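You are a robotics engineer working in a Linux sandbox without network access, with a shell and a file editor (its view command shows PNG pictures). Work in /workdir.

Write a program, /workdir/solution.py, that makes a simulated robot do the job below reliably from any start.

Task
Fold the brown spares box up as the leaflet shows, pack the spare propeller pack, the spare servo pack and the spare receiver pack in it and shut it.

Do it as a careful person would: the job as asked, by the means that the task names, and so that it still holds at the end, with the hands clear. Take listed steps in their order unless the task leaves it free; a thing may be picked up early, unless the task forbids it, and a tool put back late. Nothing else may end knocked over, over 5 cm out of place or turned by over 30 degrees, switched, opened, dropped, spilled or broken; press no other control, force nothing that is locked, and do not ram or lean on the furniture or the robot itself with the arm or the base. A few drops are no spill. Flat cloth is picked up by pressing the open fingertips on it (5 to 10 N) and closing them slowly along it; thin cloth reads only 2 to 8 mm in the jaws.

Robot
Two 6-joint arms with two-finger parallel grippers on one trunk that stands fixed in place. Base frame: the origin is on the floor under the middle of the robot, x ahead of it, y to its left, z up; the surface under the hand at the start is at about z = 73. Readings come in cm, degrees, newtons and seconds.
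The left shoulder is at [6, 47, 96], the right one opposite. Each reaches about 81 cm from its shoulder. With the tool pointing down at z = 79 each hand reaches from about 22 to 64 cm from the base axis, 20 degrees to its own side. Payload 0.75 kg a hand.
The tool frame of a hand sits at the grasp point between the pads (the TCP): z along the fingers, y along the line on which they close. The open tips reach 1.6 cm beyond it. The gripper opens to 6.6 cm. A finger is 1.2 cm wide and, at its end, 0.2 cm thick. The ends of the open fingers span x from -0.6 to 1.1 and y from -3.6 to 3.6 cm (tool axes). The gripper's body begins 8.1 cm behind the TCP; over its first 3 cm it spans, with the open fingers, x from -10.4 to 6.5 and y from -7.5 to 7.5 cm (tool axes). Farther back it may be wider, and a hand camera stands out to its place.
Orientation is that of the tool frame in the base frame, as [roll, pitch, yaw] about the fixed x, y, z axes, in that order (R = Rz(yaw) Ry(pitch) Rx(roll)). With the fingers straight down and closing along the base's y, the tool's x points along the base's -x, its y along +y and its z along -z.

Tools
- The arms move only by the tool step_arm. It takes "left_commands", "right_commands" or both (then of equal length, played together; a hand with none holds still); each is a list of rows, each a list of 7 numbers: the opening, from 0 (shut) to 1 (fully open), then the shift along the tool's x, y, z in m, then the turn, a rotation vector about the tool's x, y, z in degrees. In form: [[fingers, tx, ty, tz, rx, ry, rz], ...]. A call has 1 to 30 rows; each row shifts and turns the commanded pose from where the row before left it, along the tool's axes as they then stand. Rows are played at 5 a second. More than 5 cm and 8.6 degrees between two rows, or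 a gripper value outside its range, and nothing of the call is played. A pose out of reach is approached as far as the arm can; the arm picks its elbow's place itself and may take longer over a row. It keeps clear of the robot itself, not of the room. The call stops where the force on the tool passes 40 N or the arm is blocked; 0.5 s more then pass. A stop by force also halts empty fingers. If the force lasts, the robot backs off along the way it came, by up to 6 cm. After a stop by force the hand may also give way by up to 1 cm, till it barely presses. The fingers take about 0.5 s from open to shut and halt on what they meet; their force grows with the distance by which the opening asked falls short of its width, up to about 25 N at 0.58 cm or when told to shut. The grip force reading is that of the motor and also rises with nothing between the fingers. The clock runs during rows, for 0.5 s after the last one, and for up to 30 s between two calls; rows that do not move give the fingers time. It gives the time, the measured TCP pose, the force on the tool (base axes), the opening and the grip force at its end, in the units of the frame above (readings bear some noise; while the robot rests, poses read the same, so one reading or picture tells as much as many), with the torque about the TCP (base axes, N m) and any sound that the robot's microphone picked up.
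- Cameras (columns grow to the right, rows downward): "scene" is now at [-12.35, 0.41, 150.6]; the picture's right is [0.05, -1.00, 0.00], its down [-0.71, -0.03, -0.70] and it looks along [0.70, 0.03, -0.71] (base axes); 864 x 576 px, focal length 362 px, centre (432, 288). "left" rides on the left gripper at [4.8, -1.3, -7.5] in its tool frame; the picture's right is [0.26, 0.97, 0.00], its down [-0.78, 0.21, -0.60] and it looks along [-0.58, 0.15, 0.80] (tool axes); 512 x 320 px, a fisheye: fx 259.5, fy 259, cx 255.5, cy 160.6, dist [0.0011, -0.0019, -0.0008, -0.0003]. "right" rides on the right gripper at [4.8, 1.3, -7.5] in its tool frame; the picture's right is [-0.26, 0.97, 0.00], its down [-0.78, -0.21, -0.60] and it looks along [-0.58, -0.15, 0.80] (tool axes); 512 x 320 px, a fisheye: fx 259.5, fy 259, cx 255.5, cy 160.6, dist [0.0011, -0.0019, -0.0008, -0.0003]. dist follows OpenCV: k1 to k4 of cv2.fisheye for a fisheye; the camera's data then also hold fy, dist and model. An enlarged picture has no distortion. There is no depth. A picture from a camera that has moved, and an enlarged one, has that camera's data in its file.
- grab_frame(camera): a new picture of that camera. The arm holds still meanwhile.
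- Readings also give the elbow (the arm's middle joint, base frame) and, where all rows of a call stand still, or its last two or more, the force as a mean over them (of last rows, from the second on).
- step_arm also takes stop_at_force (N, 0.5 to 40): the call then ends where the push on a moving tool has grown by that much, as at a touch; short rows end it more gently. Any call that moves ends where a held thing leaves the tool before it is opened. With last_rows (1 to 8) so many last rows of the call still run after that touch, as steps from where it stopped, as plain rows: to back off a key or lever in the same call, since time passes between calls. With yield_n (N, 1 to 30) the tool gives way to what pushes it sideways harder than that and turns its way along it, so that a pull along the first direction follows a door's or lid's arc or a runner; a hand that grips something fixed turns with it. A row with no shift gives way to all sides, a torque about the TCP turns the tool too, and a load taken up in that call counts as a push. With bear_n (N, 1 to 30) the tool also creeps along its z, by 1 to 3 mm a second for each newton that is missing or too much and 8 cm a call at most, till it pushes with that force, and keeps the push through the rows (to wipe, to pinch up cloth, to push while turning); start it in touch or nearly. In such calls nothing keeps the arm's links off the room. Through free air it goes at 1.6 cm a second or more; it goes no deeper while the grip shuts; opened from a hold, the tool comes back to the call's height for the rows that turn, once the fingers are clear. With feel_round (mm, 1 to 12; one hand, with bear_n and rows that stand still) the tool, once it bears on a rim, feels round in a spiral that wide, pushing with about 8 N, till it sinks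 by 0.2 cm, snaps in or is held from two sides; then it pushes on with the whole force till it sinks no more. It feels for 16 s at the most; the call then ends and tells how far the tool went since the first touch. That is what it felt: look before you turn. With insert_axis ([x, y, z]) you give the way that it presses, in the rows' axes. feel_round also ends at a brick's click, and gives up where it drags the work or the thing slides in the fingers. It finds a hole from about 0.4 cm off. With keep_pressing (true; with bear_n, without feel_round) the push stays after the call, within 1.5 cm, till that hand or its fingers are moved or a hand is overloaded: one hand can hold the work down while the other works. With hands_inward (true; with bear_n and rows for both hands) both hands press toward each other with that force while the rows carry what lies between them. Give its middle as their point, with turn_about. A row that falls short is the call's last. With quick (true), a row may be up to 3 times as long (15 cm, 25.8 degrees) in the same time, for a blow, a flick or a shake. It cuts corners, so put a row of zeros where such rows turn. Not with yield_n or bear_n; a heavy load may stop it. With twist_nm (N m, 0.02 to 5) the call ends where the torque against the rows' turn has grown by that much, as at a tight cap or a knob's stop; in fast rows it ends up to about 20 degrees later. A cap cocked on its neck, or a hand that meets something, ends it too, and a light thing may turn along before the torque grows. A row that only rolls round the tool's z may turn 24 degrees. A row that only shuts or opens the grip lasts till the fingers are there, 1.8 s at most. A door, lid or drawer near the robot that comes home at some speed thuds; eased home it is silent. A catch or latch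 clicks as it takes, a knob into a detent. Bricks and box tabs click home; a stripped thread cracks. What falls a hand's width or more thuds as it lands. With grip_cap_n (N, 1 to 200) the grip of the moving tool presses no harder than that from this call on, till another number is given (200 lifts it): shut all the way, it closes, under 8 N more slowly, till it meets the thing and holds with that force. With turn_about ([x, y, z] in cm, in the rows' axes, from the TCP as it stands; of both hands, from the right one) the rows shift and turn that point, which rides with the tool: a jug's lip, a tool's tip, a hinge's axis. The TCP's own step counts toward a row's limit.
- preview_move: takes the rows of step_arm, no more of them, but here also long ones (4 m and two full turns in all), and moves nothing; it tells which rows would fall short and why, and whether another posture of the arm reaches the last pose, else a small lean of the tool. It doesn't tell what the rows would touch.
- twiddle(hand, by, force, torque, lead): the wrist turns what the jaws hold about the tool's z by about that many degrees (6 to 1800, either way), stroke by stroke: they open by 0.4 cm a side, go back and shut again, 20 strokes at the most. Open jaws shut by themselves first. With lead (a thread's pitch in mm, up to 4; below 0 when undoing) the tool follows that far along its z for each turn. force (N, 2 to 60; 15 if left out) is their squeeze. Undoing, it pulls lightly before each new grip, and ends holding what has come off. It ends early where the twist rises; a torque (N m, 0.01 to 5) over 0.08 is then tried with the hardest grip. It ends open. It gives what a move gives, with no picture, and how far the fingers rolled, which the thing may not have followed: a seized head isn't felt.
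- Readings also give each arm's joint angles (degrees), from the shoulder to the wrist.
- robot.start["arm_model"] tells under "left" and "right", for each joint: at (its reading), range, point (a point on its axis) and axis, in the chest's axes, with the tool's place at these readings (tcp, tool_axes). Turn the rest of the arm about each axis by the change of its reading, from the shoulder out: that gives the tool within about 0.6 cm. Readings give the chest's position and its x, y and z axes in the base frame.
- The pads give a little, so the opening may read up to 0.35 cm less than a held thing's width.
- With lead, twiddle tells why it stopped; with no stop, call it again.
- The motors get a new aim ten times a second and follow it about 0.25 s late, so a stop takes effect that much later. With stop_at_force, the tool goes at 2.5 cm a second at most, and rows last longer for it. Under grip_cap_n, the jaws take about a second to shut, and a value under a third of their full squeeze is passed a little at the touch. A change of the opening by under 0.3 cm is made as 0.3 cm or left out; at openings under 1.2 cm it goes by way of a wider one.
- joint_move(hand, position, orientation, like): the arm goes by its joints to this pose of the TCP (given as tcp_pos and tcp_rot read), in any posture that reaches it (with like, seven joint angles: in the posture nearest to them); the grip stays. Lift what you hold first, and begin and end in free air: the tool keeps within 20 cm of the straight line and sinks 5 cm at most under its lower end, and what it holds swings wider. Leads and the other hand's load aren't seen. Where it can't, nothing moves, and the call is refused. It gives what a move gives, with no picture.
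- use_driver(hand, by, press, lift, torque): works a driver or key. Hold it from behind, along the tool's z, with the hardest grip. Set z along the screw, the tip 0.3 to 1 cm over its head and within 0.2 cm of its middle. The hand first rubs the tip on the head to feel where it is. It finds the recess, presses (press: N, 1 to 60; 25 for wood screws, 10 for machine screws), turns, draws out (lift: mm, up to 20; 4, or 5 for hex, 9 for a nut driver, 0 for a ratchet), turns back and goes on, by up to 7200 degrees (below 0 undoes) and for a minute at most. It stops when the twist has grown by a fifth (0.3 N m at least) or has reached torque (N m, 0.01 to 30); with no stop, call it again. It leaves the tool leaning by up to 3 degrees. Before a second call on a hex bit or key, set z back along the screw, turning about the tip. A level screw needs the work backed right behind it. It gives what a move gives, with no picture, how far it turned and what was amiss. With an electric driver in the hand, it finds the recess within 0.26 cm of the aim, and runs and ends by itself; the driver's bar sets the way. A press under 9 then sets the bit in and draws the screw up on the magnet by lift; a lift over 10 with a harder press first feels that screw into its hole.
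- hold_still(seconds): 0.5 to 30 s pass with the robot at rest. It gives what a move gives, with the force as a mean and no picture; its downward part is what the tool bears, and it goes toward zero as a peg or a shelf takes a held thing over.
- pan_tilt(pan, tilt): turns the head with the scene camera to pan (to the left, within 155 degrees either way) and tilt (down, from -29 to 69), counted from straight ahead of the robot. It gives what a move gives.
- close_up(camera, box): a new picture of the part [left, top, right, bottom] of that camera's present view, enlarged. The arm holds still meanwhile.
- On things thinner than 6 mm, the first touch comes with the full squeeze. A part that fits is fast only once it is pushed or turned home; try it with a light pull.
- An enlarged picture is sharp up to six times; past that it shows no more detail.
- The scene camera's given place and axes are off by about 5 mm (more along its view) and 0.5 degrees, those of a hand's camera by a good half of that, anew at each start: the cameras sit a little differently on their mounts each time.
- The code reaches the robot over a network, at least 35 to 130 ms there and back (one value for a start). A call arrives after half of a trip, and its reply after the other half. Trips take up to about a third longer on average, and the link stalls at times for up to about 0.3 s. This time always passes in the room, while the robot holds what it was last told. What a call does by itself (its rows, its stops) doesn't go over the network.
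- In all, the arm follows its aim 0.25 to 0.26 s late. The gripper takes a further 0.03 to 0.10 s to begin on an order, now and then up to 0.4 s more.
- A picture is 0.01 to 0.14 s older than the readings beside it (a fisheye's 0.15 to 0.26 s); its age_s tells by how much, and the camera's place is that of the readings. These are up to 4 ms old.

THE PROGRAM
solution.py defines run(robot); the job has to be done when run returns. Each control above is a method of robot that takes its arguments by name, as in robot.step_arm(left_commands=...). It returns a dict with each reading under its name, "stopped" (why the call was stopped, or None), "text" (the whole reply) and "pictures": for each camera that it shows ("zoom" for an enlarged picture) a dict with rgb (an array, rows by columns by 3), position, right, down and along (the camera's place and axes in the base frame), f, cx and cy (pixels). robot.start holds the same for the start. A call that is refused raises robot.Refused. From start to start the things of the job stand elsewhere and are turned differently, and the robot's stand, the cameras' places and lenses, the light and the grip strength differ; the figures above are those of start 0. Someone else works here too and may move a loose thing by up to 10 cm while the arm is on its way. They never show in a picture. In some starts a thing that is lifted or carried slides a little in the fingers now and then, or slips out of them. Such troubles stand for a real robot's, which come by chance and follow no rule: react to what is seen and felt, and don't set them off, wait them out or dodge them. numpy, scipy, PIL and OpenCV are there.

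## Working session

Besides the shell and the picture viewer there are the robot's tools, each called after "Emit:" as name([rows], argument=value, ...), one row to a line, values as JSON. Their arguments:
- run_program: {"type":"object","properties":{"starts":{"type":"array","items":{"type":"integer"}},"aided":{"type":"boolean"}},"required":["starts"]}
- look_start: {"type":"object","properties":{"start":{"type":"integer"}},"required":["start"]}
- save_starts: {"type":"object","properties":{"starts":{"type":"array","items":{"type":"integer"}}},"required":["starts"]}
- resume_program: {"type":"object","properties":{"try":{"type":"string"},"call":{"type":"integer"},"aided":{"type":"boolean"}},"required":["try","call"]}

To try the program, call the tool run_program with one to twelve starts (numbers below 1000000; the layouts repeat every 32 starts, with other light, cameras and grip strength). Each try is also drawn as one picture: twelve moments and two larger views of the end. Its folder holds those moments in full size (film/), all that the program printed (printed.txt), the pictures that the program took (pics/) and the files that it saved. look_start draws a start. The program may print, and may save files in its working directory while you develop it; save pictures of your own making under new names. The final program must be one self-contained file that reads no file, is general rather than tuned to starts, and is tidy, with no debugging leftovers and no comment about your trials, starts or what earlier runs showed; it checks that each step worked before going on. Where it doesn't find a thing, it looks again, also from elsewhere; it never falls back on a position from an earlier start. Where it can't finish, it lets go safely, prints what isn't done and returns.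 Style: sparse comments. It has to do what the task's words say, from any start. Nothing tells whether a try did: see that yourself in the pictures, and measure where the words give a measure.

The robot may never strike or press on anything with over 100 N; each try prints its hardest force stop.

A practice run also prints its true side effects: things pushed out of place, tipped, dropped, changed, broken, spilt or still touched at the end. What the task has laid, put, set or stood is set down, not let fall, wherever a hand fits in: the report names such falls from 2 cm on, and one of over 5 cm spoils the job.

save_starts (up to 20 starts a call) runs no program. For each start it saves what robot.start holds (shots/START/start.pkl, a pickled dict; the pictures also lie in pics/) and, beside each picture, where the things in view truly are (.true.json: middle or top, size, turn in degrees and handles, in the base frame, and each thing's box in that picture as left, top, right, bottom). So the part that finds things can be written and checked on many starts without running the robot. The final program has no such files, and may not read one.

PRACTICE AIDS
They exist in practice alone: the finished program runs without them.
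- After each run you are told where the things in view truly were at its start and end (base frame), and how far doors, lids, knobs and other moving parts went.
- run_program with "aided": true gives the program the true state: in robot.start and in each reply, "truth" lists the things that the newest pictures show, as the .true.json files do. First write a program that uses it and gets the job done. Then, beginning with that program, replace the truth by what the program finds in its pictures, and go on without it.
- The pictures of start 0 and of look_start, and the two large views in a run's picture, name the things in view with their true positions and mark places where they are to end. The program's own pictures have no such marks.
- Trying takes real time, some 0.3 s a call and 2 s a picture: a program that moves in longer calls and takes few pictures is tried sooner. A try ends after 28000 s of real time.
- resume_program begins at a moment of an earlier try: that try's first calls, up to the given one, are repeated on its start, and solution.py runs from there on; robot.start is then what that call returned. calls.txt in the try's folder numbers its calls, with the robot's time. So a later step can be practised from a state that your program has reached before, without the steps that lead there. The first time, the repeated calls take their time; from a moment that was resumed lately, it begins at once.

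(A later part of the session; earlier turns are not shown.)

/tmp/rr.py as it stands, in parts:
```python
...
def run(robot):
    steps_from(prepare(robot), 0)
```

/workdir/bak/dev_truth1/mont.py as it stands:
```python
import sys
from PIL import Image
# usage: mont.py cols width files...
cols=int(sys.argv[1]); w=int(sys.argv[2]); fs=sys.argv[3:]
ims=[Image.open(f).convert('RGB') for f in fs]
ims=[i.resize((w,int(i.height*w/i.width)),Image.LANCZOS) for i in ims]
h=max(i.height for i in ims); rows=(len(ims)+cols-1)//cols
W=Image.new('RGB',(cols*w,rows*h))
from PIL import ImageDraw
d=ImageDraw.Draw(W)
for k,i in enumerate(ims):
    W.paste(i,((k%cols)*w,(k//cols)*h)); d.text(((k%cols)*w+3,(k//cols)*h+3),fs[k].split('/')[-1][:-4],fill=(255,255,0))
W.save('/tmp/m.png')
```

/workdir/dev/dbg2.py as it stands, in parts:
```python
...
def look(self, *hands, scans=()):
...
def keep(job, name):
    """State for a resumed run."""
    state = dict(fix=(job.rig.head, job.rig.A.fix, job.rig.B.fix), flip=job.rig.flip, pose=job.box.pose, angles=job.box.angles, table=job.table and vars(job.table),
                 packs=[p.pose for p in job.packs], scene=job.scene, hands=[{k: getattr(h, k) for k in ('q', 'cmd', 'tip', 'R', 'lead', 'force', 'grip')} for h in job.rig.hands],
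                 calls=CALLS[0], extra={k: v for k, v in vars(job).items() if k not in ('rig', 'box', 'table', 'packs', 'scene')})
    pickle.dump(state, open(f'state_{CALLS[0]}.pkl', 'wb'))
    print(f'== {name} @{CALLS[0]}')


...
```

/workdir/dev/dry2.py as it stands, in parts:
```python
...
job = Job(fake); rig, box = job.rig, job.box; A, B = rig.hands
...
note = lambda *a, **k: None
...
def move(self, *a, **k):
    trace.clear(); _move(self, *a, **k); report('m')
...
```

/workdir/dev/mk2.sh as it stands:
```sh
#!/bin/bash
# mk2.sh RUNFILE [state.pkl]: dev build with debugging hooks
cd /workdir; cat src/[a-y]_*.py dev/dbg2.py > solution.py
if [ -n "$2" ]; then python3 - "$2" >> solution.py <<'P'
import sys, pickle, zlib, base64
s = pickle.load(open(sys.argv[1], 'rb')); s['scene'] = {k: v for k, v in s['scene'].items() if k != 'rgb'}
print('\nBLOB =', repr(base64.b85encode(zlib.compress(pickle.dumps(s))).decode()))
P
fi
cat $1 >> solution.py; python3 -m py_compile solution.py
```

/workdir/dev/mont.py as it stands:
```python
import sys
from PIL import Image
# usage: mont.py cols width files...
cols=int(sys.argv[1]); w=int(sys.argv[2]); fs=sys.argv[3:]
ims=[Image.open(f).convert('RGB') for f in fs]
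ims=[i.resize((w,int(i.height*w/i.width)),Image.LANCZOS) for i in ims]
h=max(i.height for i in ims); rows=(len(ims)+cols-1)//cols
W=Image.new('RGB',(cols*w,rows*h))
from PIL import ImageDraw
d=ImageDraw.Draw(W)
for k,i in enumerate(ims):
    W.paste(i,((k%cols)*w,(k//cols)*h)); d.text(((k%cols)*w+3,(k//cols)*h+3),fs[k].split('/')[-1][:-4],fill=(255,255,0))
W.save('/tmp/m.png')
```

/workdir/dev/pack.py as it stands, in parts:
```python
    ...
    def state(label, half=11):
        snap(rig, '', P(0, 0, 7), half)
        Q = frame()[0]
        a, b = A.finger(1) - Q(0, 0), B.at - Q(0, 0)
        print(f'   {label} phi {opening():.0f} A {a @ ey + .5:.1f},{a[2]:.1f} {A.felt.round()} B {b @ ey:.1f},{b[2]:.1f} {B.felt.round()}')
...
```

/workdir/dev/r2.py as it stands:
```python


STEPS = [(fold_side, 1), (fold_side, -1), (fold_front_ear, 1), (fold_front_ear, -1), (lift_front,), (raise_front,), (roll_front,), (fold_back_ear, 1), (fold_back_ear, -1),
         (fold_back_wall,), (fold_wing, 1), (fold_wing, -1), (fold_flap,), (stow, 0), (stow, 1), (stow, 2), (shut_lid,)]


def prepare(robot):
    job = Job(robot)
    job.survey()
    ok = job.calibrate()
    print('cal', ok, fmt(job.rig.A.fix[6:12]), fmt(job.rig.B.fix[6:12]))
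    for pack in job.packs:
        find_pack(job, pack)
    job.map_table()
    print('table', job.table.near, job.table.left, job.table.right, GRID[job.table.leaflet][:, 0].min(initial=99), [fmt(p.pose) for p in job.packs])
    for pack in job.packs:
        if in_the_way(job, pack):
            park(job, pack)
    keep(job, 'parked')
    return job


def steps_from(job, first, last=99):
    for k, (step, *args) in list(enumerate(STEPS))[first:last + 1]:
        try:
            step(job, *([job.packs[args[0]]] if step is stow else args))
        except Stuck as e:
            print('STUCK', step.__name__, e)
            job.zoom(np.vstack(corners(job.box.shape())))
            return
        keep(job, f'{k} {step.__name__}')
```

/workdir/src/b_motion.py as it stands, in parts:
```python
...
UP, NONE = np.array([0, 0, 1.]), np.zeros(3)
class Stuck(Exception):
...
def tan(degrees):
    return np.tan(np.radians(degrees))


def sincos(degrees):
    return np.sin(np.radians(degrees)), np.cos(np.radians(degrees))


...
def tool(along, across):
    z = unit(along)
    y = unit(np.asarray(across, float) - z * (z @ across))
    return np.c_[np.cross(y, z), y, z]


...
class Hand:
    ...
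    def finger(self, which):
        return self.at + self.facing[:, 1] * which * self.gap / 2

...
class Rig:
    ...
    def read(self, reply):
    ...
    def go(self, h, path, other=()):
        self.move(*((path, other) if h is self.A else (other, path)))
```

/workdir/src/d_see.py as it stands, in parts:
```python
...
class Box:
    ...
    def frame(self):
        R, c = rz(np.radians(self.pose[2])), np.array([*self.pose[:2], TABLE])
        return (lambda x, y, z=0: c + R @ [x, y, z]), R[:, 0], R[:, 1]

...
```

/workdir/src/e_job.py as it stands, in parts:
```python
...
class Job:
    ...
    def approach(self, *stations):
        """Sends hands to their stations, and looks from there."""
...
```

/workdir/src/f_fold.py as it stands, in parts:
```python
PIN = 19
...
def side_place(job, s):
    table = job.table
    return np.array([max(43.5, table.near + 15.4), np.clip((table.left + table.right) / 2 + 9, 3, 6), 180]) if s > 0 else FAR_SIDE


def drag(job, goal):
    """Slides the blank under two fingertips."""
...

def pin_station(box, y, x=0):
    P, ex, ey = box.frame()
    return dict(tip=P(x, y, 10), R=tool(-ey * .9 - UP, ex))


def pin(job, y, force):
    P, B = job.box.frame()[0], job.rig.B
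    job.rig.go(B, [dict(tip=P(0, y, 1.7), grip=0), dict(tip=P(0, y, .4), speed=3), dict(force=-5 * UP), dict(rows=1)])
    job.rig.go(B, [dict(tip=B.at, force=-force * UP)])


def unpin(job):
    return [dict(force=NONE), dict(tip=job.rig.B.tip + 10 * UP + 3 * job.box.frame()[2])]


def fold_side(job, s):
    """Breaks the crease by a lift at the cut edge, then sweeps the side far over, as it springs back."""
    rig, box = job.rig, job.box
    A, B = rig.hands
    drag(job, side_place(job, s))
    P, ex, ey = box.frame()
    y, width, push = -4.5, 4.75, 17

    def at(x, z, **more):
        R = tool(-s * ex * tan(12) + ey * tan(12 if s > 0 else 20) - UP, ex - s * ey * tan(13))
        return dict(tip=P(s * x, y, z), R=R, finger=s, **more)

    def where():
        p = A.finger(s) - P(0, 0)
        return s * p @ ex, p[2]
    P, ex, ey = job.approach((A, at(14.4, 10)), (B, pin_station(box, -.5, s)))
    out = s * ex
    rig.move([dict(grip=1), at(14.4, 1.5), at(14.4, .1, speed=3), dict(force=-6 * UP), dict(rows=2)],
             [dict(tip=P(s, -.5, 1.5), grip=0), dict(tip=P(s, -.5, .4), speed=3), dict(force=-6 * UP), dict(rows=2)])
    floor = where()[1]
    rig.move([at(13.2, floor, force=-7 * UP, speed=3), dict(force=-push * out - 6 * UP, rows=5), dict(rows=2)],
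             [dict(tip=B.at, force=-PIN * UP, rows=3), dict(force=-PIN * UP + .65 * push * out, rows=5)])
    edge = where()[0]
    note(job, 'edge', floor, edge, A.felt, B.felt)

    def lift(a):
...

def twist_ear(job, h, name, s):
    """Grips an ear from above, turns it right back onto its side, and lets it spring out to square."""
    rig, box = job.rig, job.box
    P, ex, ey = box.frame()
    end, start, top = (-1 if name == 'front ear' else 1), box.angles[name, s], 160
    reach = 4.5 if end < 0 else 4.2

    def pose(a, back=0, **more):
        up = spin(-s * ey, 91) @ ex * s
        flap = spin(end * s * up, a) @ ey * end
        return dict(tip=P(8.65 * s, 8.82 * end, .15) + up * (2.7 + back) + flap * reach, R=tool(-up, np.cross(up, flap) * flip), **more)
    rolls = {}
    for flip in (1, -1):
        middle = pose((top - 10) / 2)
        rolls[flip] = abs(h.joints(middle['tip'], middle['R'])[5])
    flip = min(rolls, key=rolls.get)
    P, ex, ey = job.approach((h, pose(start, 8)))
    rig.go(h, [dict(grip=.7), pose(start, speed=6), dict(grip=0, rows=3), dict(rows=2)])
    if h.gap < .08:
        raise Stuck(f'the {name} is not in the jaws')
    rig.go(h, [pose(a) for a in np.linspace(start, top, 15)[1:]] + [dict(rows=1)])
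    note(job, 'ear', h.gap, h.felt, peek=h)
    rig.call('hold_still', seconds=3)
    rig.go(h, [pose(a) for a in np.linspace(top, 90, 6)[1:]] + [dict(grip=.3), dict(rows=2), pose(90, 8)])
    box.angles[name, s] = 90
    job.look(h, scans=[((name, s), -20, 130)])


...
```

Emit:
run_program(starts=[1], aided=true)

```text
start 1: the program ran to its end; ended at 301 s after 197 calls; force stops 0; side effects: spares box back is still touched; picture: runs/061_start1/film.png
truly, at the start (base frame, cm): brown spares box middle [43.8, 7.8, 73.1], turned -174.0 degrees; spare propeller pack middle [42.7, -34.8, 73.9], turned -165.0 degrees; brown spares box inside top [43.8, 7.6, 73.3], turned -174.0 degrees; spare servo pack middle [37.0, 32.9, 74.0], turned 39.0 degrees; spare receiver pack middle [47.3, 41.4, 74.0], turned 45.0 degrees; brown spares box inner wall middle [42.1, 24.6, 73.1], turned to 0.0 degrees (shut 90.0, open 0.0); brown spares box wall top middle [42.4, 22.0, 73.1], turned to -0.0 degrees (shut 90.0, open 0.0); brown spares box front wall middle [42.6, 19.3, 73.1], turned to -0.0 degrees (shut 90.0, open 0.0); brown spares box left front ear middle [53.6, 20.6, 73.1], turned to -0.0 degrees (shut 90.0, open 0.0); brown spares box right front ear middle [31.7, 18.4, 73.1], turned to -0.0 degrees (shut 90.0, open 0.0); brown spares box right back ear middle [34.0, -4.7, 73.1], turned to 0.0 degrees (shut 90.0, open 0.0); brown spares box left side middle [54.8, 8.9, 73.1], turned to 0.0 degrees (shut 90.0, open 0.0); brown spares box right side middle [32.8, 6.7, 73.1], turned to 0.0 degrees (shut 90.0, open 0.0); brown spares box right lid wing middle [36.1, -15.9, 73.1], turned to 0.0 degrees (shut 90.0, open 0.0); brown spares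 box back wall middle [44.9, -3.7, 73.1], turned to -0.0 degrees (shut 90.0, open 0.0); brown spares box lid middle [46.0, -14.6, 73.1], turned to 0.0 degrees (shut 90.0, open 0.0)
truly, at the end (base frame, cm): brown spares box middle [37.2, 2.7, 73.1], turned -177.0 degrees; spare propeller pack middle [50.1, -37.1, 73.9], turned -165.0 degrees; brown spares box inside top [37.2, 2.6, 73.3], turned -177.0 degrees; spare servo pack middle [37.0, 32.9, 74.0], turned 39.0 degrees; spare receiver pack middle [47.3, 41.4, 74.0], turned 45.0 degrees; brown spares box back wall middle [37.8, -8.8, 73.1], turned to -0.0 degrees (shut 90.0, open 0.0); brown spares box left front ear middle [47.6, 15.0, 73.4], turned to 0.0 degrees (shut 90.0, open 0.0); brown spares box right back ear middle [28.6, -9.2, 75.4], turned to -4.6 degrees (shut 90.0, open 0.0); brown spares box wall top middle [36.5, 16.9, 73.2], turned to -0.0 degrees (shut 90.0, open 0.0); brown spares box front wall middle [36.6, 14.3, 73.2], turned to 0.0 degrees (shut 90.0, open 0.0); brown spares box lid middle [38.3, -19.8, 73.1], turned to 0.0 degrees (shut 90.0, open 0.0); brown spares box inner wall middle [36.3, 19.6, 73.2], turned to -0.0 degrees (shut 90.0, open 0.0); brown spares box left back ear middle [48.7, -8.2, 73.4], turned to 0.3 degrees (shut 90.0, open 0.0); brown spares box left side middle [48.2, 3.3, 73.4], turned to 5.3 degrees (shut 90.0, open 0.0); brown spares box left lid wing middle [48.4, -19.6, 73.2], turned to 0.4 degrees (shut 90.0, open 0.0); brown spares box right lid wing middle [28.3, -20.6, 73.2], turned to 0.2 degrees (shut 90.0, open 0.0)
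truly, parts that move: brown spares box inner wall turns from 90 (shut) to 0 (open) degrees: 0 at the start, 0 to 0 on the way, -0 at the end; brown spares box wall top turns from 90 (shut) to 0 (open) degrees: -0 at the start, -0 to -0 on the way, -0 at the end; brown spares box front wall turns from 90 (shut) to 0 (open) degrees: -0 at the start, -0 to 0.2 on the way, 0 at the end; brown spares box left front ear turns from 90 (shut) to 0 (open) degrees: -0 at the start, -0 to -0 on the way, 0 at the end; brown spares box right front ear turns from 90 (shut) to 0 (open) degrees: -0 at the start, -17.6 to 160 on the way, 91.8 at the end; brown spares box right back ear turns from 90 (shut) to 0 (open) degrees: 0 at the start, -17.5 to 0.1 on the way, -4.6 at the end; brown spares box left side turns from 90 (shut) to 0 (open) degrees: 0 at the start, 0 to 12.9 on the way, 5.3 at the end; brown spares box right side turns from 90 (shut) to 0 (open) degrees: 0 at the start, 0 to 142.7 on the way, 82.6 at the end
 7 look 44.0,6.9,186 e[0.2 -0.9 -0.5] q0.95 
 67 look 43.9,7.8,186 e[0.1 -0 -0.4] q0.96 
cal True [-0.9 0.6 -0.6 3.4 0.6 0.5] [0.1 -0.3 -0.1 -0.8 1 2.4]
table 23.5 46.0 -42.5 61.0 ['[37 33 39]', '[48 42 47]', '[43 -35 15]']
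 77 grip propeller 3.81 [-2 -0.2 2.3] 
 79 set 3.81 [-1.8 0.6 3.4] [-0.2 -0.1 -0.1] 
== parked @83
 92 look 43.3,6.0,182 e[0.1 -0 -0.2] q0.95 
 99 edge -0.01 13.12 [-21 4.1 14] [8 -5 23] 
 100 lift 29.69 25 [12.5 2.3] 
 115 pressed 2.21 [5.9 1.8] [-6 -1.2 16] rs=143 rfe=-18 rbe=-18
 119 look 43.8,6.1,180 e[0.1 -0 0.2] q0.79 rs=82 rfe=-5 rbe=-5(-2)
== 0 fold_side @119
 128 look 38.0,3.1,181 e[0 0 -0.4] q0.74 
 135 edge -0.04 13.22 [21 -0.4 3.7] [-10 1.2 14] 
 139 lift 31.63 43.17 [6.8 2.5] 
 158 pressed 0.56 [3.8 0.2] [4.5 -3.9 11] ls=5
 162 look 37.4,2.6,184 e[0.1 -0.1 0.1] q0.73 ls=5 lfe=0 lbe=0(-45)
== 1 fold_side @162
 167 look 37.4,2.7,184 e[0.1 -0 0] q0.75 rbe=-5(+2)
 171 look 37.1,2.5,183 e[0 0 -0.5] q0.70 rbe=-5
 182 ear 0.18 [2.9 -6 2] rs=90 rfe=160
 186 look 37.2,2.6,183 e[0.1 0 -0.4] q0.76 rfe=92
== 2 fold_front_ear @187
 190 look 37.2,2.6,183 e[0.1 -0 -0.4] q0.69 lbe=0(-40)
STUCK fold_front_ear the front ear is not in the jaws
```

```bash
cd /workdir; ls -la --time-style=full-iso runs/061_start1 | head -20; ls -la --time-style=full-iso solution.py; python3 dev/mont.py 3 600 $(ls runs/061_start1/pics/*.png | tail -22 | head -12)
```

```text
total 42236
drwxr-xr-x  4 agent agent     4096 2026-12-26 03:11:48.916138638 +0000 .
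drwxr-xr-x 62 agent agent     4096 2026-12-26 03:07:39.532138638 +0000 ..
-rw-r--r--  1 agent agent     4143 1970-01-01 00:00:00.000000000 +0000 calls.txt
drwxr-xr-x  2 agent agent     4096 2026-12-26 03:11:48.868138638 +0000 film
-rw-r--r--  1 agent agent  1555140 1970-01-01 00:00:00.000000000 +0000 film.png
-rw-r--r--  1 agent agent 35276543 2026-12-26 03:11:28.916138638 +0000 looks.pkl
drwxr-xr-x  2 agent agent     4096 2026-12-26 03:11:32.146432583 +0000 pics
-rw-r--r--  1 agent agent     1176 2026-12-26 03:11:31.544138638 +0000 printed.txt
-rw-r--r--  1 agent agent    71480 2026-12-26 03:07:39.538593789 +0000 solution.py
-rw-r--r--  1 agent agent  1573908 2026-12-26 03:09:50.099090670 +0000 state_119.pkl
-rw-r--r--  1 agent agent  1573938 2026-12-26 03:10:42.514652831 +0000 state_162.pkl
-rw-r--r--  1 agent agent  1573938 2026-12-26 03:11:21.628138638 +0000 state_187.pkl
-rw-r--r--  1 agent agent  1573888 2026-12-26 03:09:04.018521286 +0000 state_83.pkl
-rw-r--r-- 1 agent agent 71480 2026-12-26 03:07:25.036138638 +0000 solution.py
```

View /tmp/m.png

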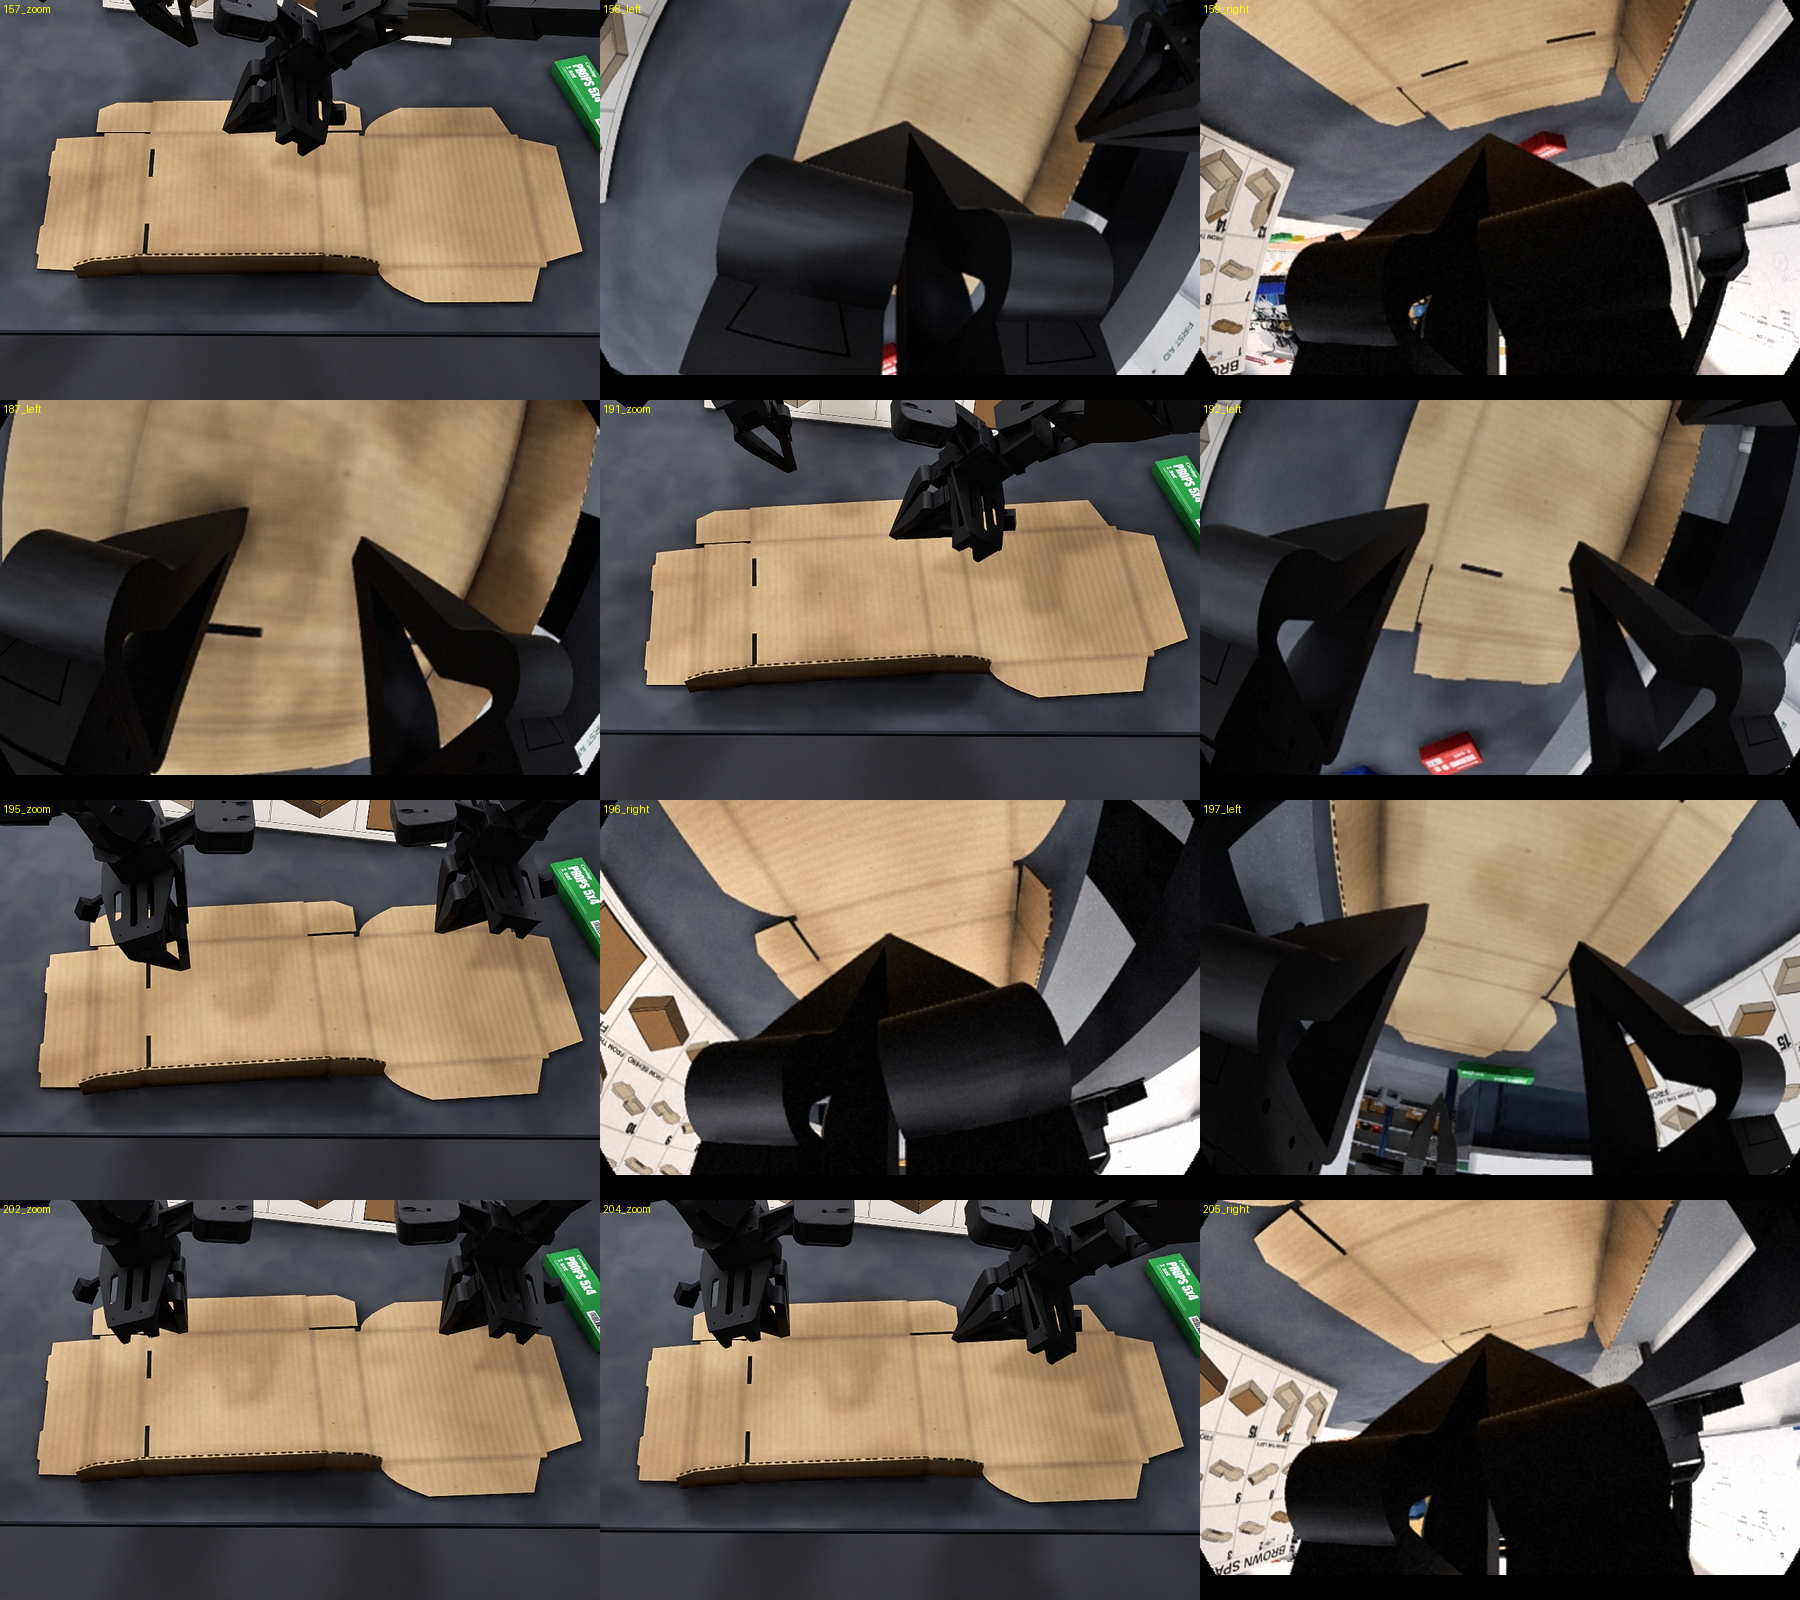

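```bash
cd /workdir; df -h . | tail -1; du -sh runs; python3 - <<'P'
s = open('src/f_fold.py').read()
a, b = s.index('def pin_station('), s.index('def twist_ear(')
s = s[:a] + '''def pin_station(box, y, x=0):
    P, ex, ey = box.frame()
    return dict(tip=P(x, y, 10), R=tool(-ey * .9 - UP, ex))


def pin(job, y, force, x=0):
    """Hand B holds the blank down with its open fingertips."""
    P, B = job.box.frame()[0], job.rig.B
    job.rig.go(B, [dict(tip=P(x, y, 1.7), grip=1), dict(tip=P(x, y, .4), speed=3), dict(force=-5 * UP), dict(rows=1)])
    job.rig.go(B, [dict(tip=B.at, force=-force * UP)])


def unpin(job):
    return [dict(force=NONE), dict(tip=job.rig.B.tip + 10 * UP + 3 * job.box.frame()[2])]


class Side:
    """The outer finger of hand A at one of the two sides; x counts outward."""
    WIDTH, PUSH = 4.75, 17

    def __init__(self, job, s):
        self.job, self.rig, self.s, self.edge, self.floor = job, job.rig, s, 13.2, 0

    def at(self, x, z, **more):
        (P, ex, ey), s = self.job.box.frame(), self.s
        R = tool(-s * ex * tan(12) + ey * tan(12 if s > 0 else 20) - UP, ex - s * ey * tan(13))
        return dict(tip=P(s * x, -4.5, z), R=R, finger=s, **more)

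    def push(self, inward, up):
        return -inward * self.s * self.job.box.frame()[1] + up * UP

    def where(self):
        P, ex, _ = self.job.box.frame()
        p = self.rig.A.finger(self.s) - P(0, 0)
        return self.s * p @ ex, p[2]

    def lift(self):
        """Breaks the crease: pushed against the cut edge, the pad lifts it by friction."""
        rig, at, push = self.rig, self.at, self.push
        rig.move([dict(grip=1), at(14.4, 1.5), at(14.4, .1, speed=3), dict(force=-6 * UP), dict(rows=2)])
        self.floor = self.where()[1]
        rig.move([at(13.2, self.floor, force=-7 * UP, speed=3), dict(force=push(self.PUSH, -6), rows=5), dict(rows=2)],
                 [dict(rows=3), dict(force=push(-.7 * self.PUSH, -PIN), rows=5)])
        edge, aim, log = self.where()[0], 8, []
        for _ in range(9):
            sn, cs = sincos(min(aim, 30))
            up = min(aim / 12, 1) * ((7 - self.PUSH * sn) / cs + 4)
            rig.move([at(edge - self.WIDTH * (1 - cs), self.floor + self.WIDTH * sincos(aim)[0], force=push(self.PUSH, up), speed=3, rows=2), dict(rows=1)])
            x, z = self.where()
            angle = np.degrees(np.arcsin(np.clip((z - self.floor) / self.WIDTH, -1, 1)))
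            before, edge = edge, x + self.WIDTH * (1 - sincos(angle)[1])
            log += [angle, edge]
            if edge < before - 1 or angle > 28:
                break
            aim += min(8, max(2.5, .6 * (31 - angle)))
        note(self.job, 'lift', self.floor, log, aim, rig.A.felt, rig.B.felt, peek=rig.A)
        rig.move([dict(force=NONE), at(14.4, 2.6, speed=5), at(14.4, 10)], [dict(force=-PIN * UP, rows=2)])

    def swept(self, a):
        sn, cs = sincos(a)
        z = np.interp(a, [15, 45, 75], [0, 2, 3.2]) if a < 78 else 3.3 * sn
        x = self.WIDTH * cs - (self.WIDTH * sn - z) * tan(12) if a < 78 else 3.3 * cs
        force = self.push(np.interp(a, [15, 45, 75, 135], [13, 10, 8, 7]), np.interp(a, [15, 25, 45, 75, 135], [0, 6, 2, -1, -9]))
        return self.at(8.9 + x, self.floor + z, grip=np.interp(a, [60, 90], [1, .6]), force=force, speed=3)

    def sweep(self, start, depth):
        """Turns the side far over, as it springs back, and presses it that much deeper than it first goes."""
        rig, at, A = self.rig, self.at, self.rig.A
        if start < 45:
            rig.move([at(14.3, 1.5, grip=1), at(14.3, .1, speed=3), dict(force=-5 * UP), dict(rows=1)])
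            self.floor = self.where()[1]
            rig.move([at(13, self.floor, speed=3), dict(force=self.push(12, -4))], [dict(force=self.push(-4, -PIN))])
        else:
            rig.move([at(12, 10, grip=1), at(12, 3, speed=6)], [dict(force=self.push(-4, -PIN))])
        for angles in ((15, 22, 30), (45, 60), (75, 90, 105), (120, 133))[2 * (start >= 45):]:
            rig.move([self.swept(a) for a in angles] + [dict(rows=1)])
        rig.move([dict(rows=4)])
        x, z = self.where()
        log = []
        for _ in range(14 if z > 1.5 else 0):
            rig.move([dict(force=A.force - 1.3 * UP, tip=A.tip + self.push(.04, -.05)), dict(rows=1)])
            log.append(z - self.where()[1])
            if z - self.where()[1] > depth or A.felt[2] > 28:
                break
        note(self.job, 'pressed', x, z, self.where(), len(log), log[-3:], A.felt, peek=A)
        rig.move([dict(self.swept(120), force=self.push(3, 0)), dict(self.swept(100), force=NONE), at(10.5, 4, speed=4, grip=.8), at(11, 12, grip=1)],
                 [dict(force=-PIN * UP)])


def fold_side(job, s):
    rig, box, side = job.rig, job.box, Side(job, s)
    name, ears = ('side', s), [('front ear', s), ('back ear', s)]
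    drag(job, side_place(job, s))
    job.approach((rig.A, side.at(14.4, 10)), (rig.B, pin_station(box, -.5, s)))
    if box.angles[name] < 7:
        pin(job, -.5, PIN, s)
        side.lift()
        rig.move([], unpin(job))
        job.look(rig.A, scans=[(name, 0, 24)])
        if box.angles[name] < 6:
            raise Stuck('the side stays flat')
    depth = .55
    for _ in range(3):
        pin(job, 3, PIN)
        side.sweep(box.angles[name], depth)
        rig.move([], unpin(job))
        box.angles.update(dict.fromkeys(ears, -5))
        job.look(rig.A, scans=[(name, 0, 108)] + [(ear, -45, 15) for ear in ears])
        if not 45 < box.angles[name] < 85:
            break
        depth += .07 * (87 - box.angles[name])


''' + s[b:]
open('src/f_fold.py', 'w').write(s)
s = open('dev/dbg2.py').read()
s = s.replace("scene=job.scene,", "scene={k: v for k, v in job.scene.items() if k != 'rgb'},")
open('dev/dbg2.py', 'w').write(s)
P
python3 dev/dry2.py 41,14,188 'job.rest();box.angles["side",1]=0;Job.look=lambda j,*a,scans=(),**k:[box.angles.update({n:{24:9,108:80 if box.angles[n]<50 else 87}.get(hi,0)}) for n,lo,hi in scans];fold_side(job,1);fold_side(job,-1);fold_front_ear(job,1);fold_front_ear(job,-1);lift_front(job);raise_front(job);roll_front(job)' -v | grep -E "hands [0-3]|\||STUCK"
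```

```text
/dev/vda        252G  2.3G   79G   3% /
763M	runs
job.rest() | 
  m B hands 3.8 low 2.3 card 2.2 lim 11.1
  m A hands 3.3
  m AB hands 2.8 low 2.3 card 2.2 lim 11.1
  m A hands 2.8
  m A hands 2.9
  m A hands 3.0
  m A hands 2.8
  m AB hands 2.8 low 2.3 card 2.2 lim 11.1
fold_side(job,1) | m:hands 2.8 m:low 2.3 m:card 2.2 m:lim 11.1
  m A hands 3.9 leaf 4.9 lim 8.6
  m AB hands 3.2 low 2.3 card 2.2 lim 9.9
  m A hands 3.2 lim 11.3
  m A hands 3.2 lim 12.4
  m A hands 3.3 lim 13.4
  m A hands 3.4 lim 14.3
  m AB hands 3.4 low 2.3 card 2.2 lim 11.2
fold_side(job,-1) | m:hands 3.2 m:low 2.3 m:card 1.0 m:lim 8.6
fold_front_ear(job,1) | m:low 2.3
fold_front_ear(job,-1) | m:low 2.3
lift_front(job) | m:low 2.3 m:card 1.7
raise_front(job) | m:hands 4.0 m:low 2.3 m:card 1.8
roll_front(job) | m:low 2.3 m:card 1.8
```

```bash
cd /workdir; cat > dev/go.sh <<'E'
#!/bin/bash
# go.sh 'python statement using robot' [state.pkl]
cd /workdir; (cat dev/r2.py; echo; echo "def run(robot):"; echo "    $1") > /tmp/rr.py; dev/mk2.sh /tmp/rr.py $2
E
chmod +x dev/go.sh; dev/go.sh 'steps_from(prepare(robot), 0)'
```

```text
(no output)
```

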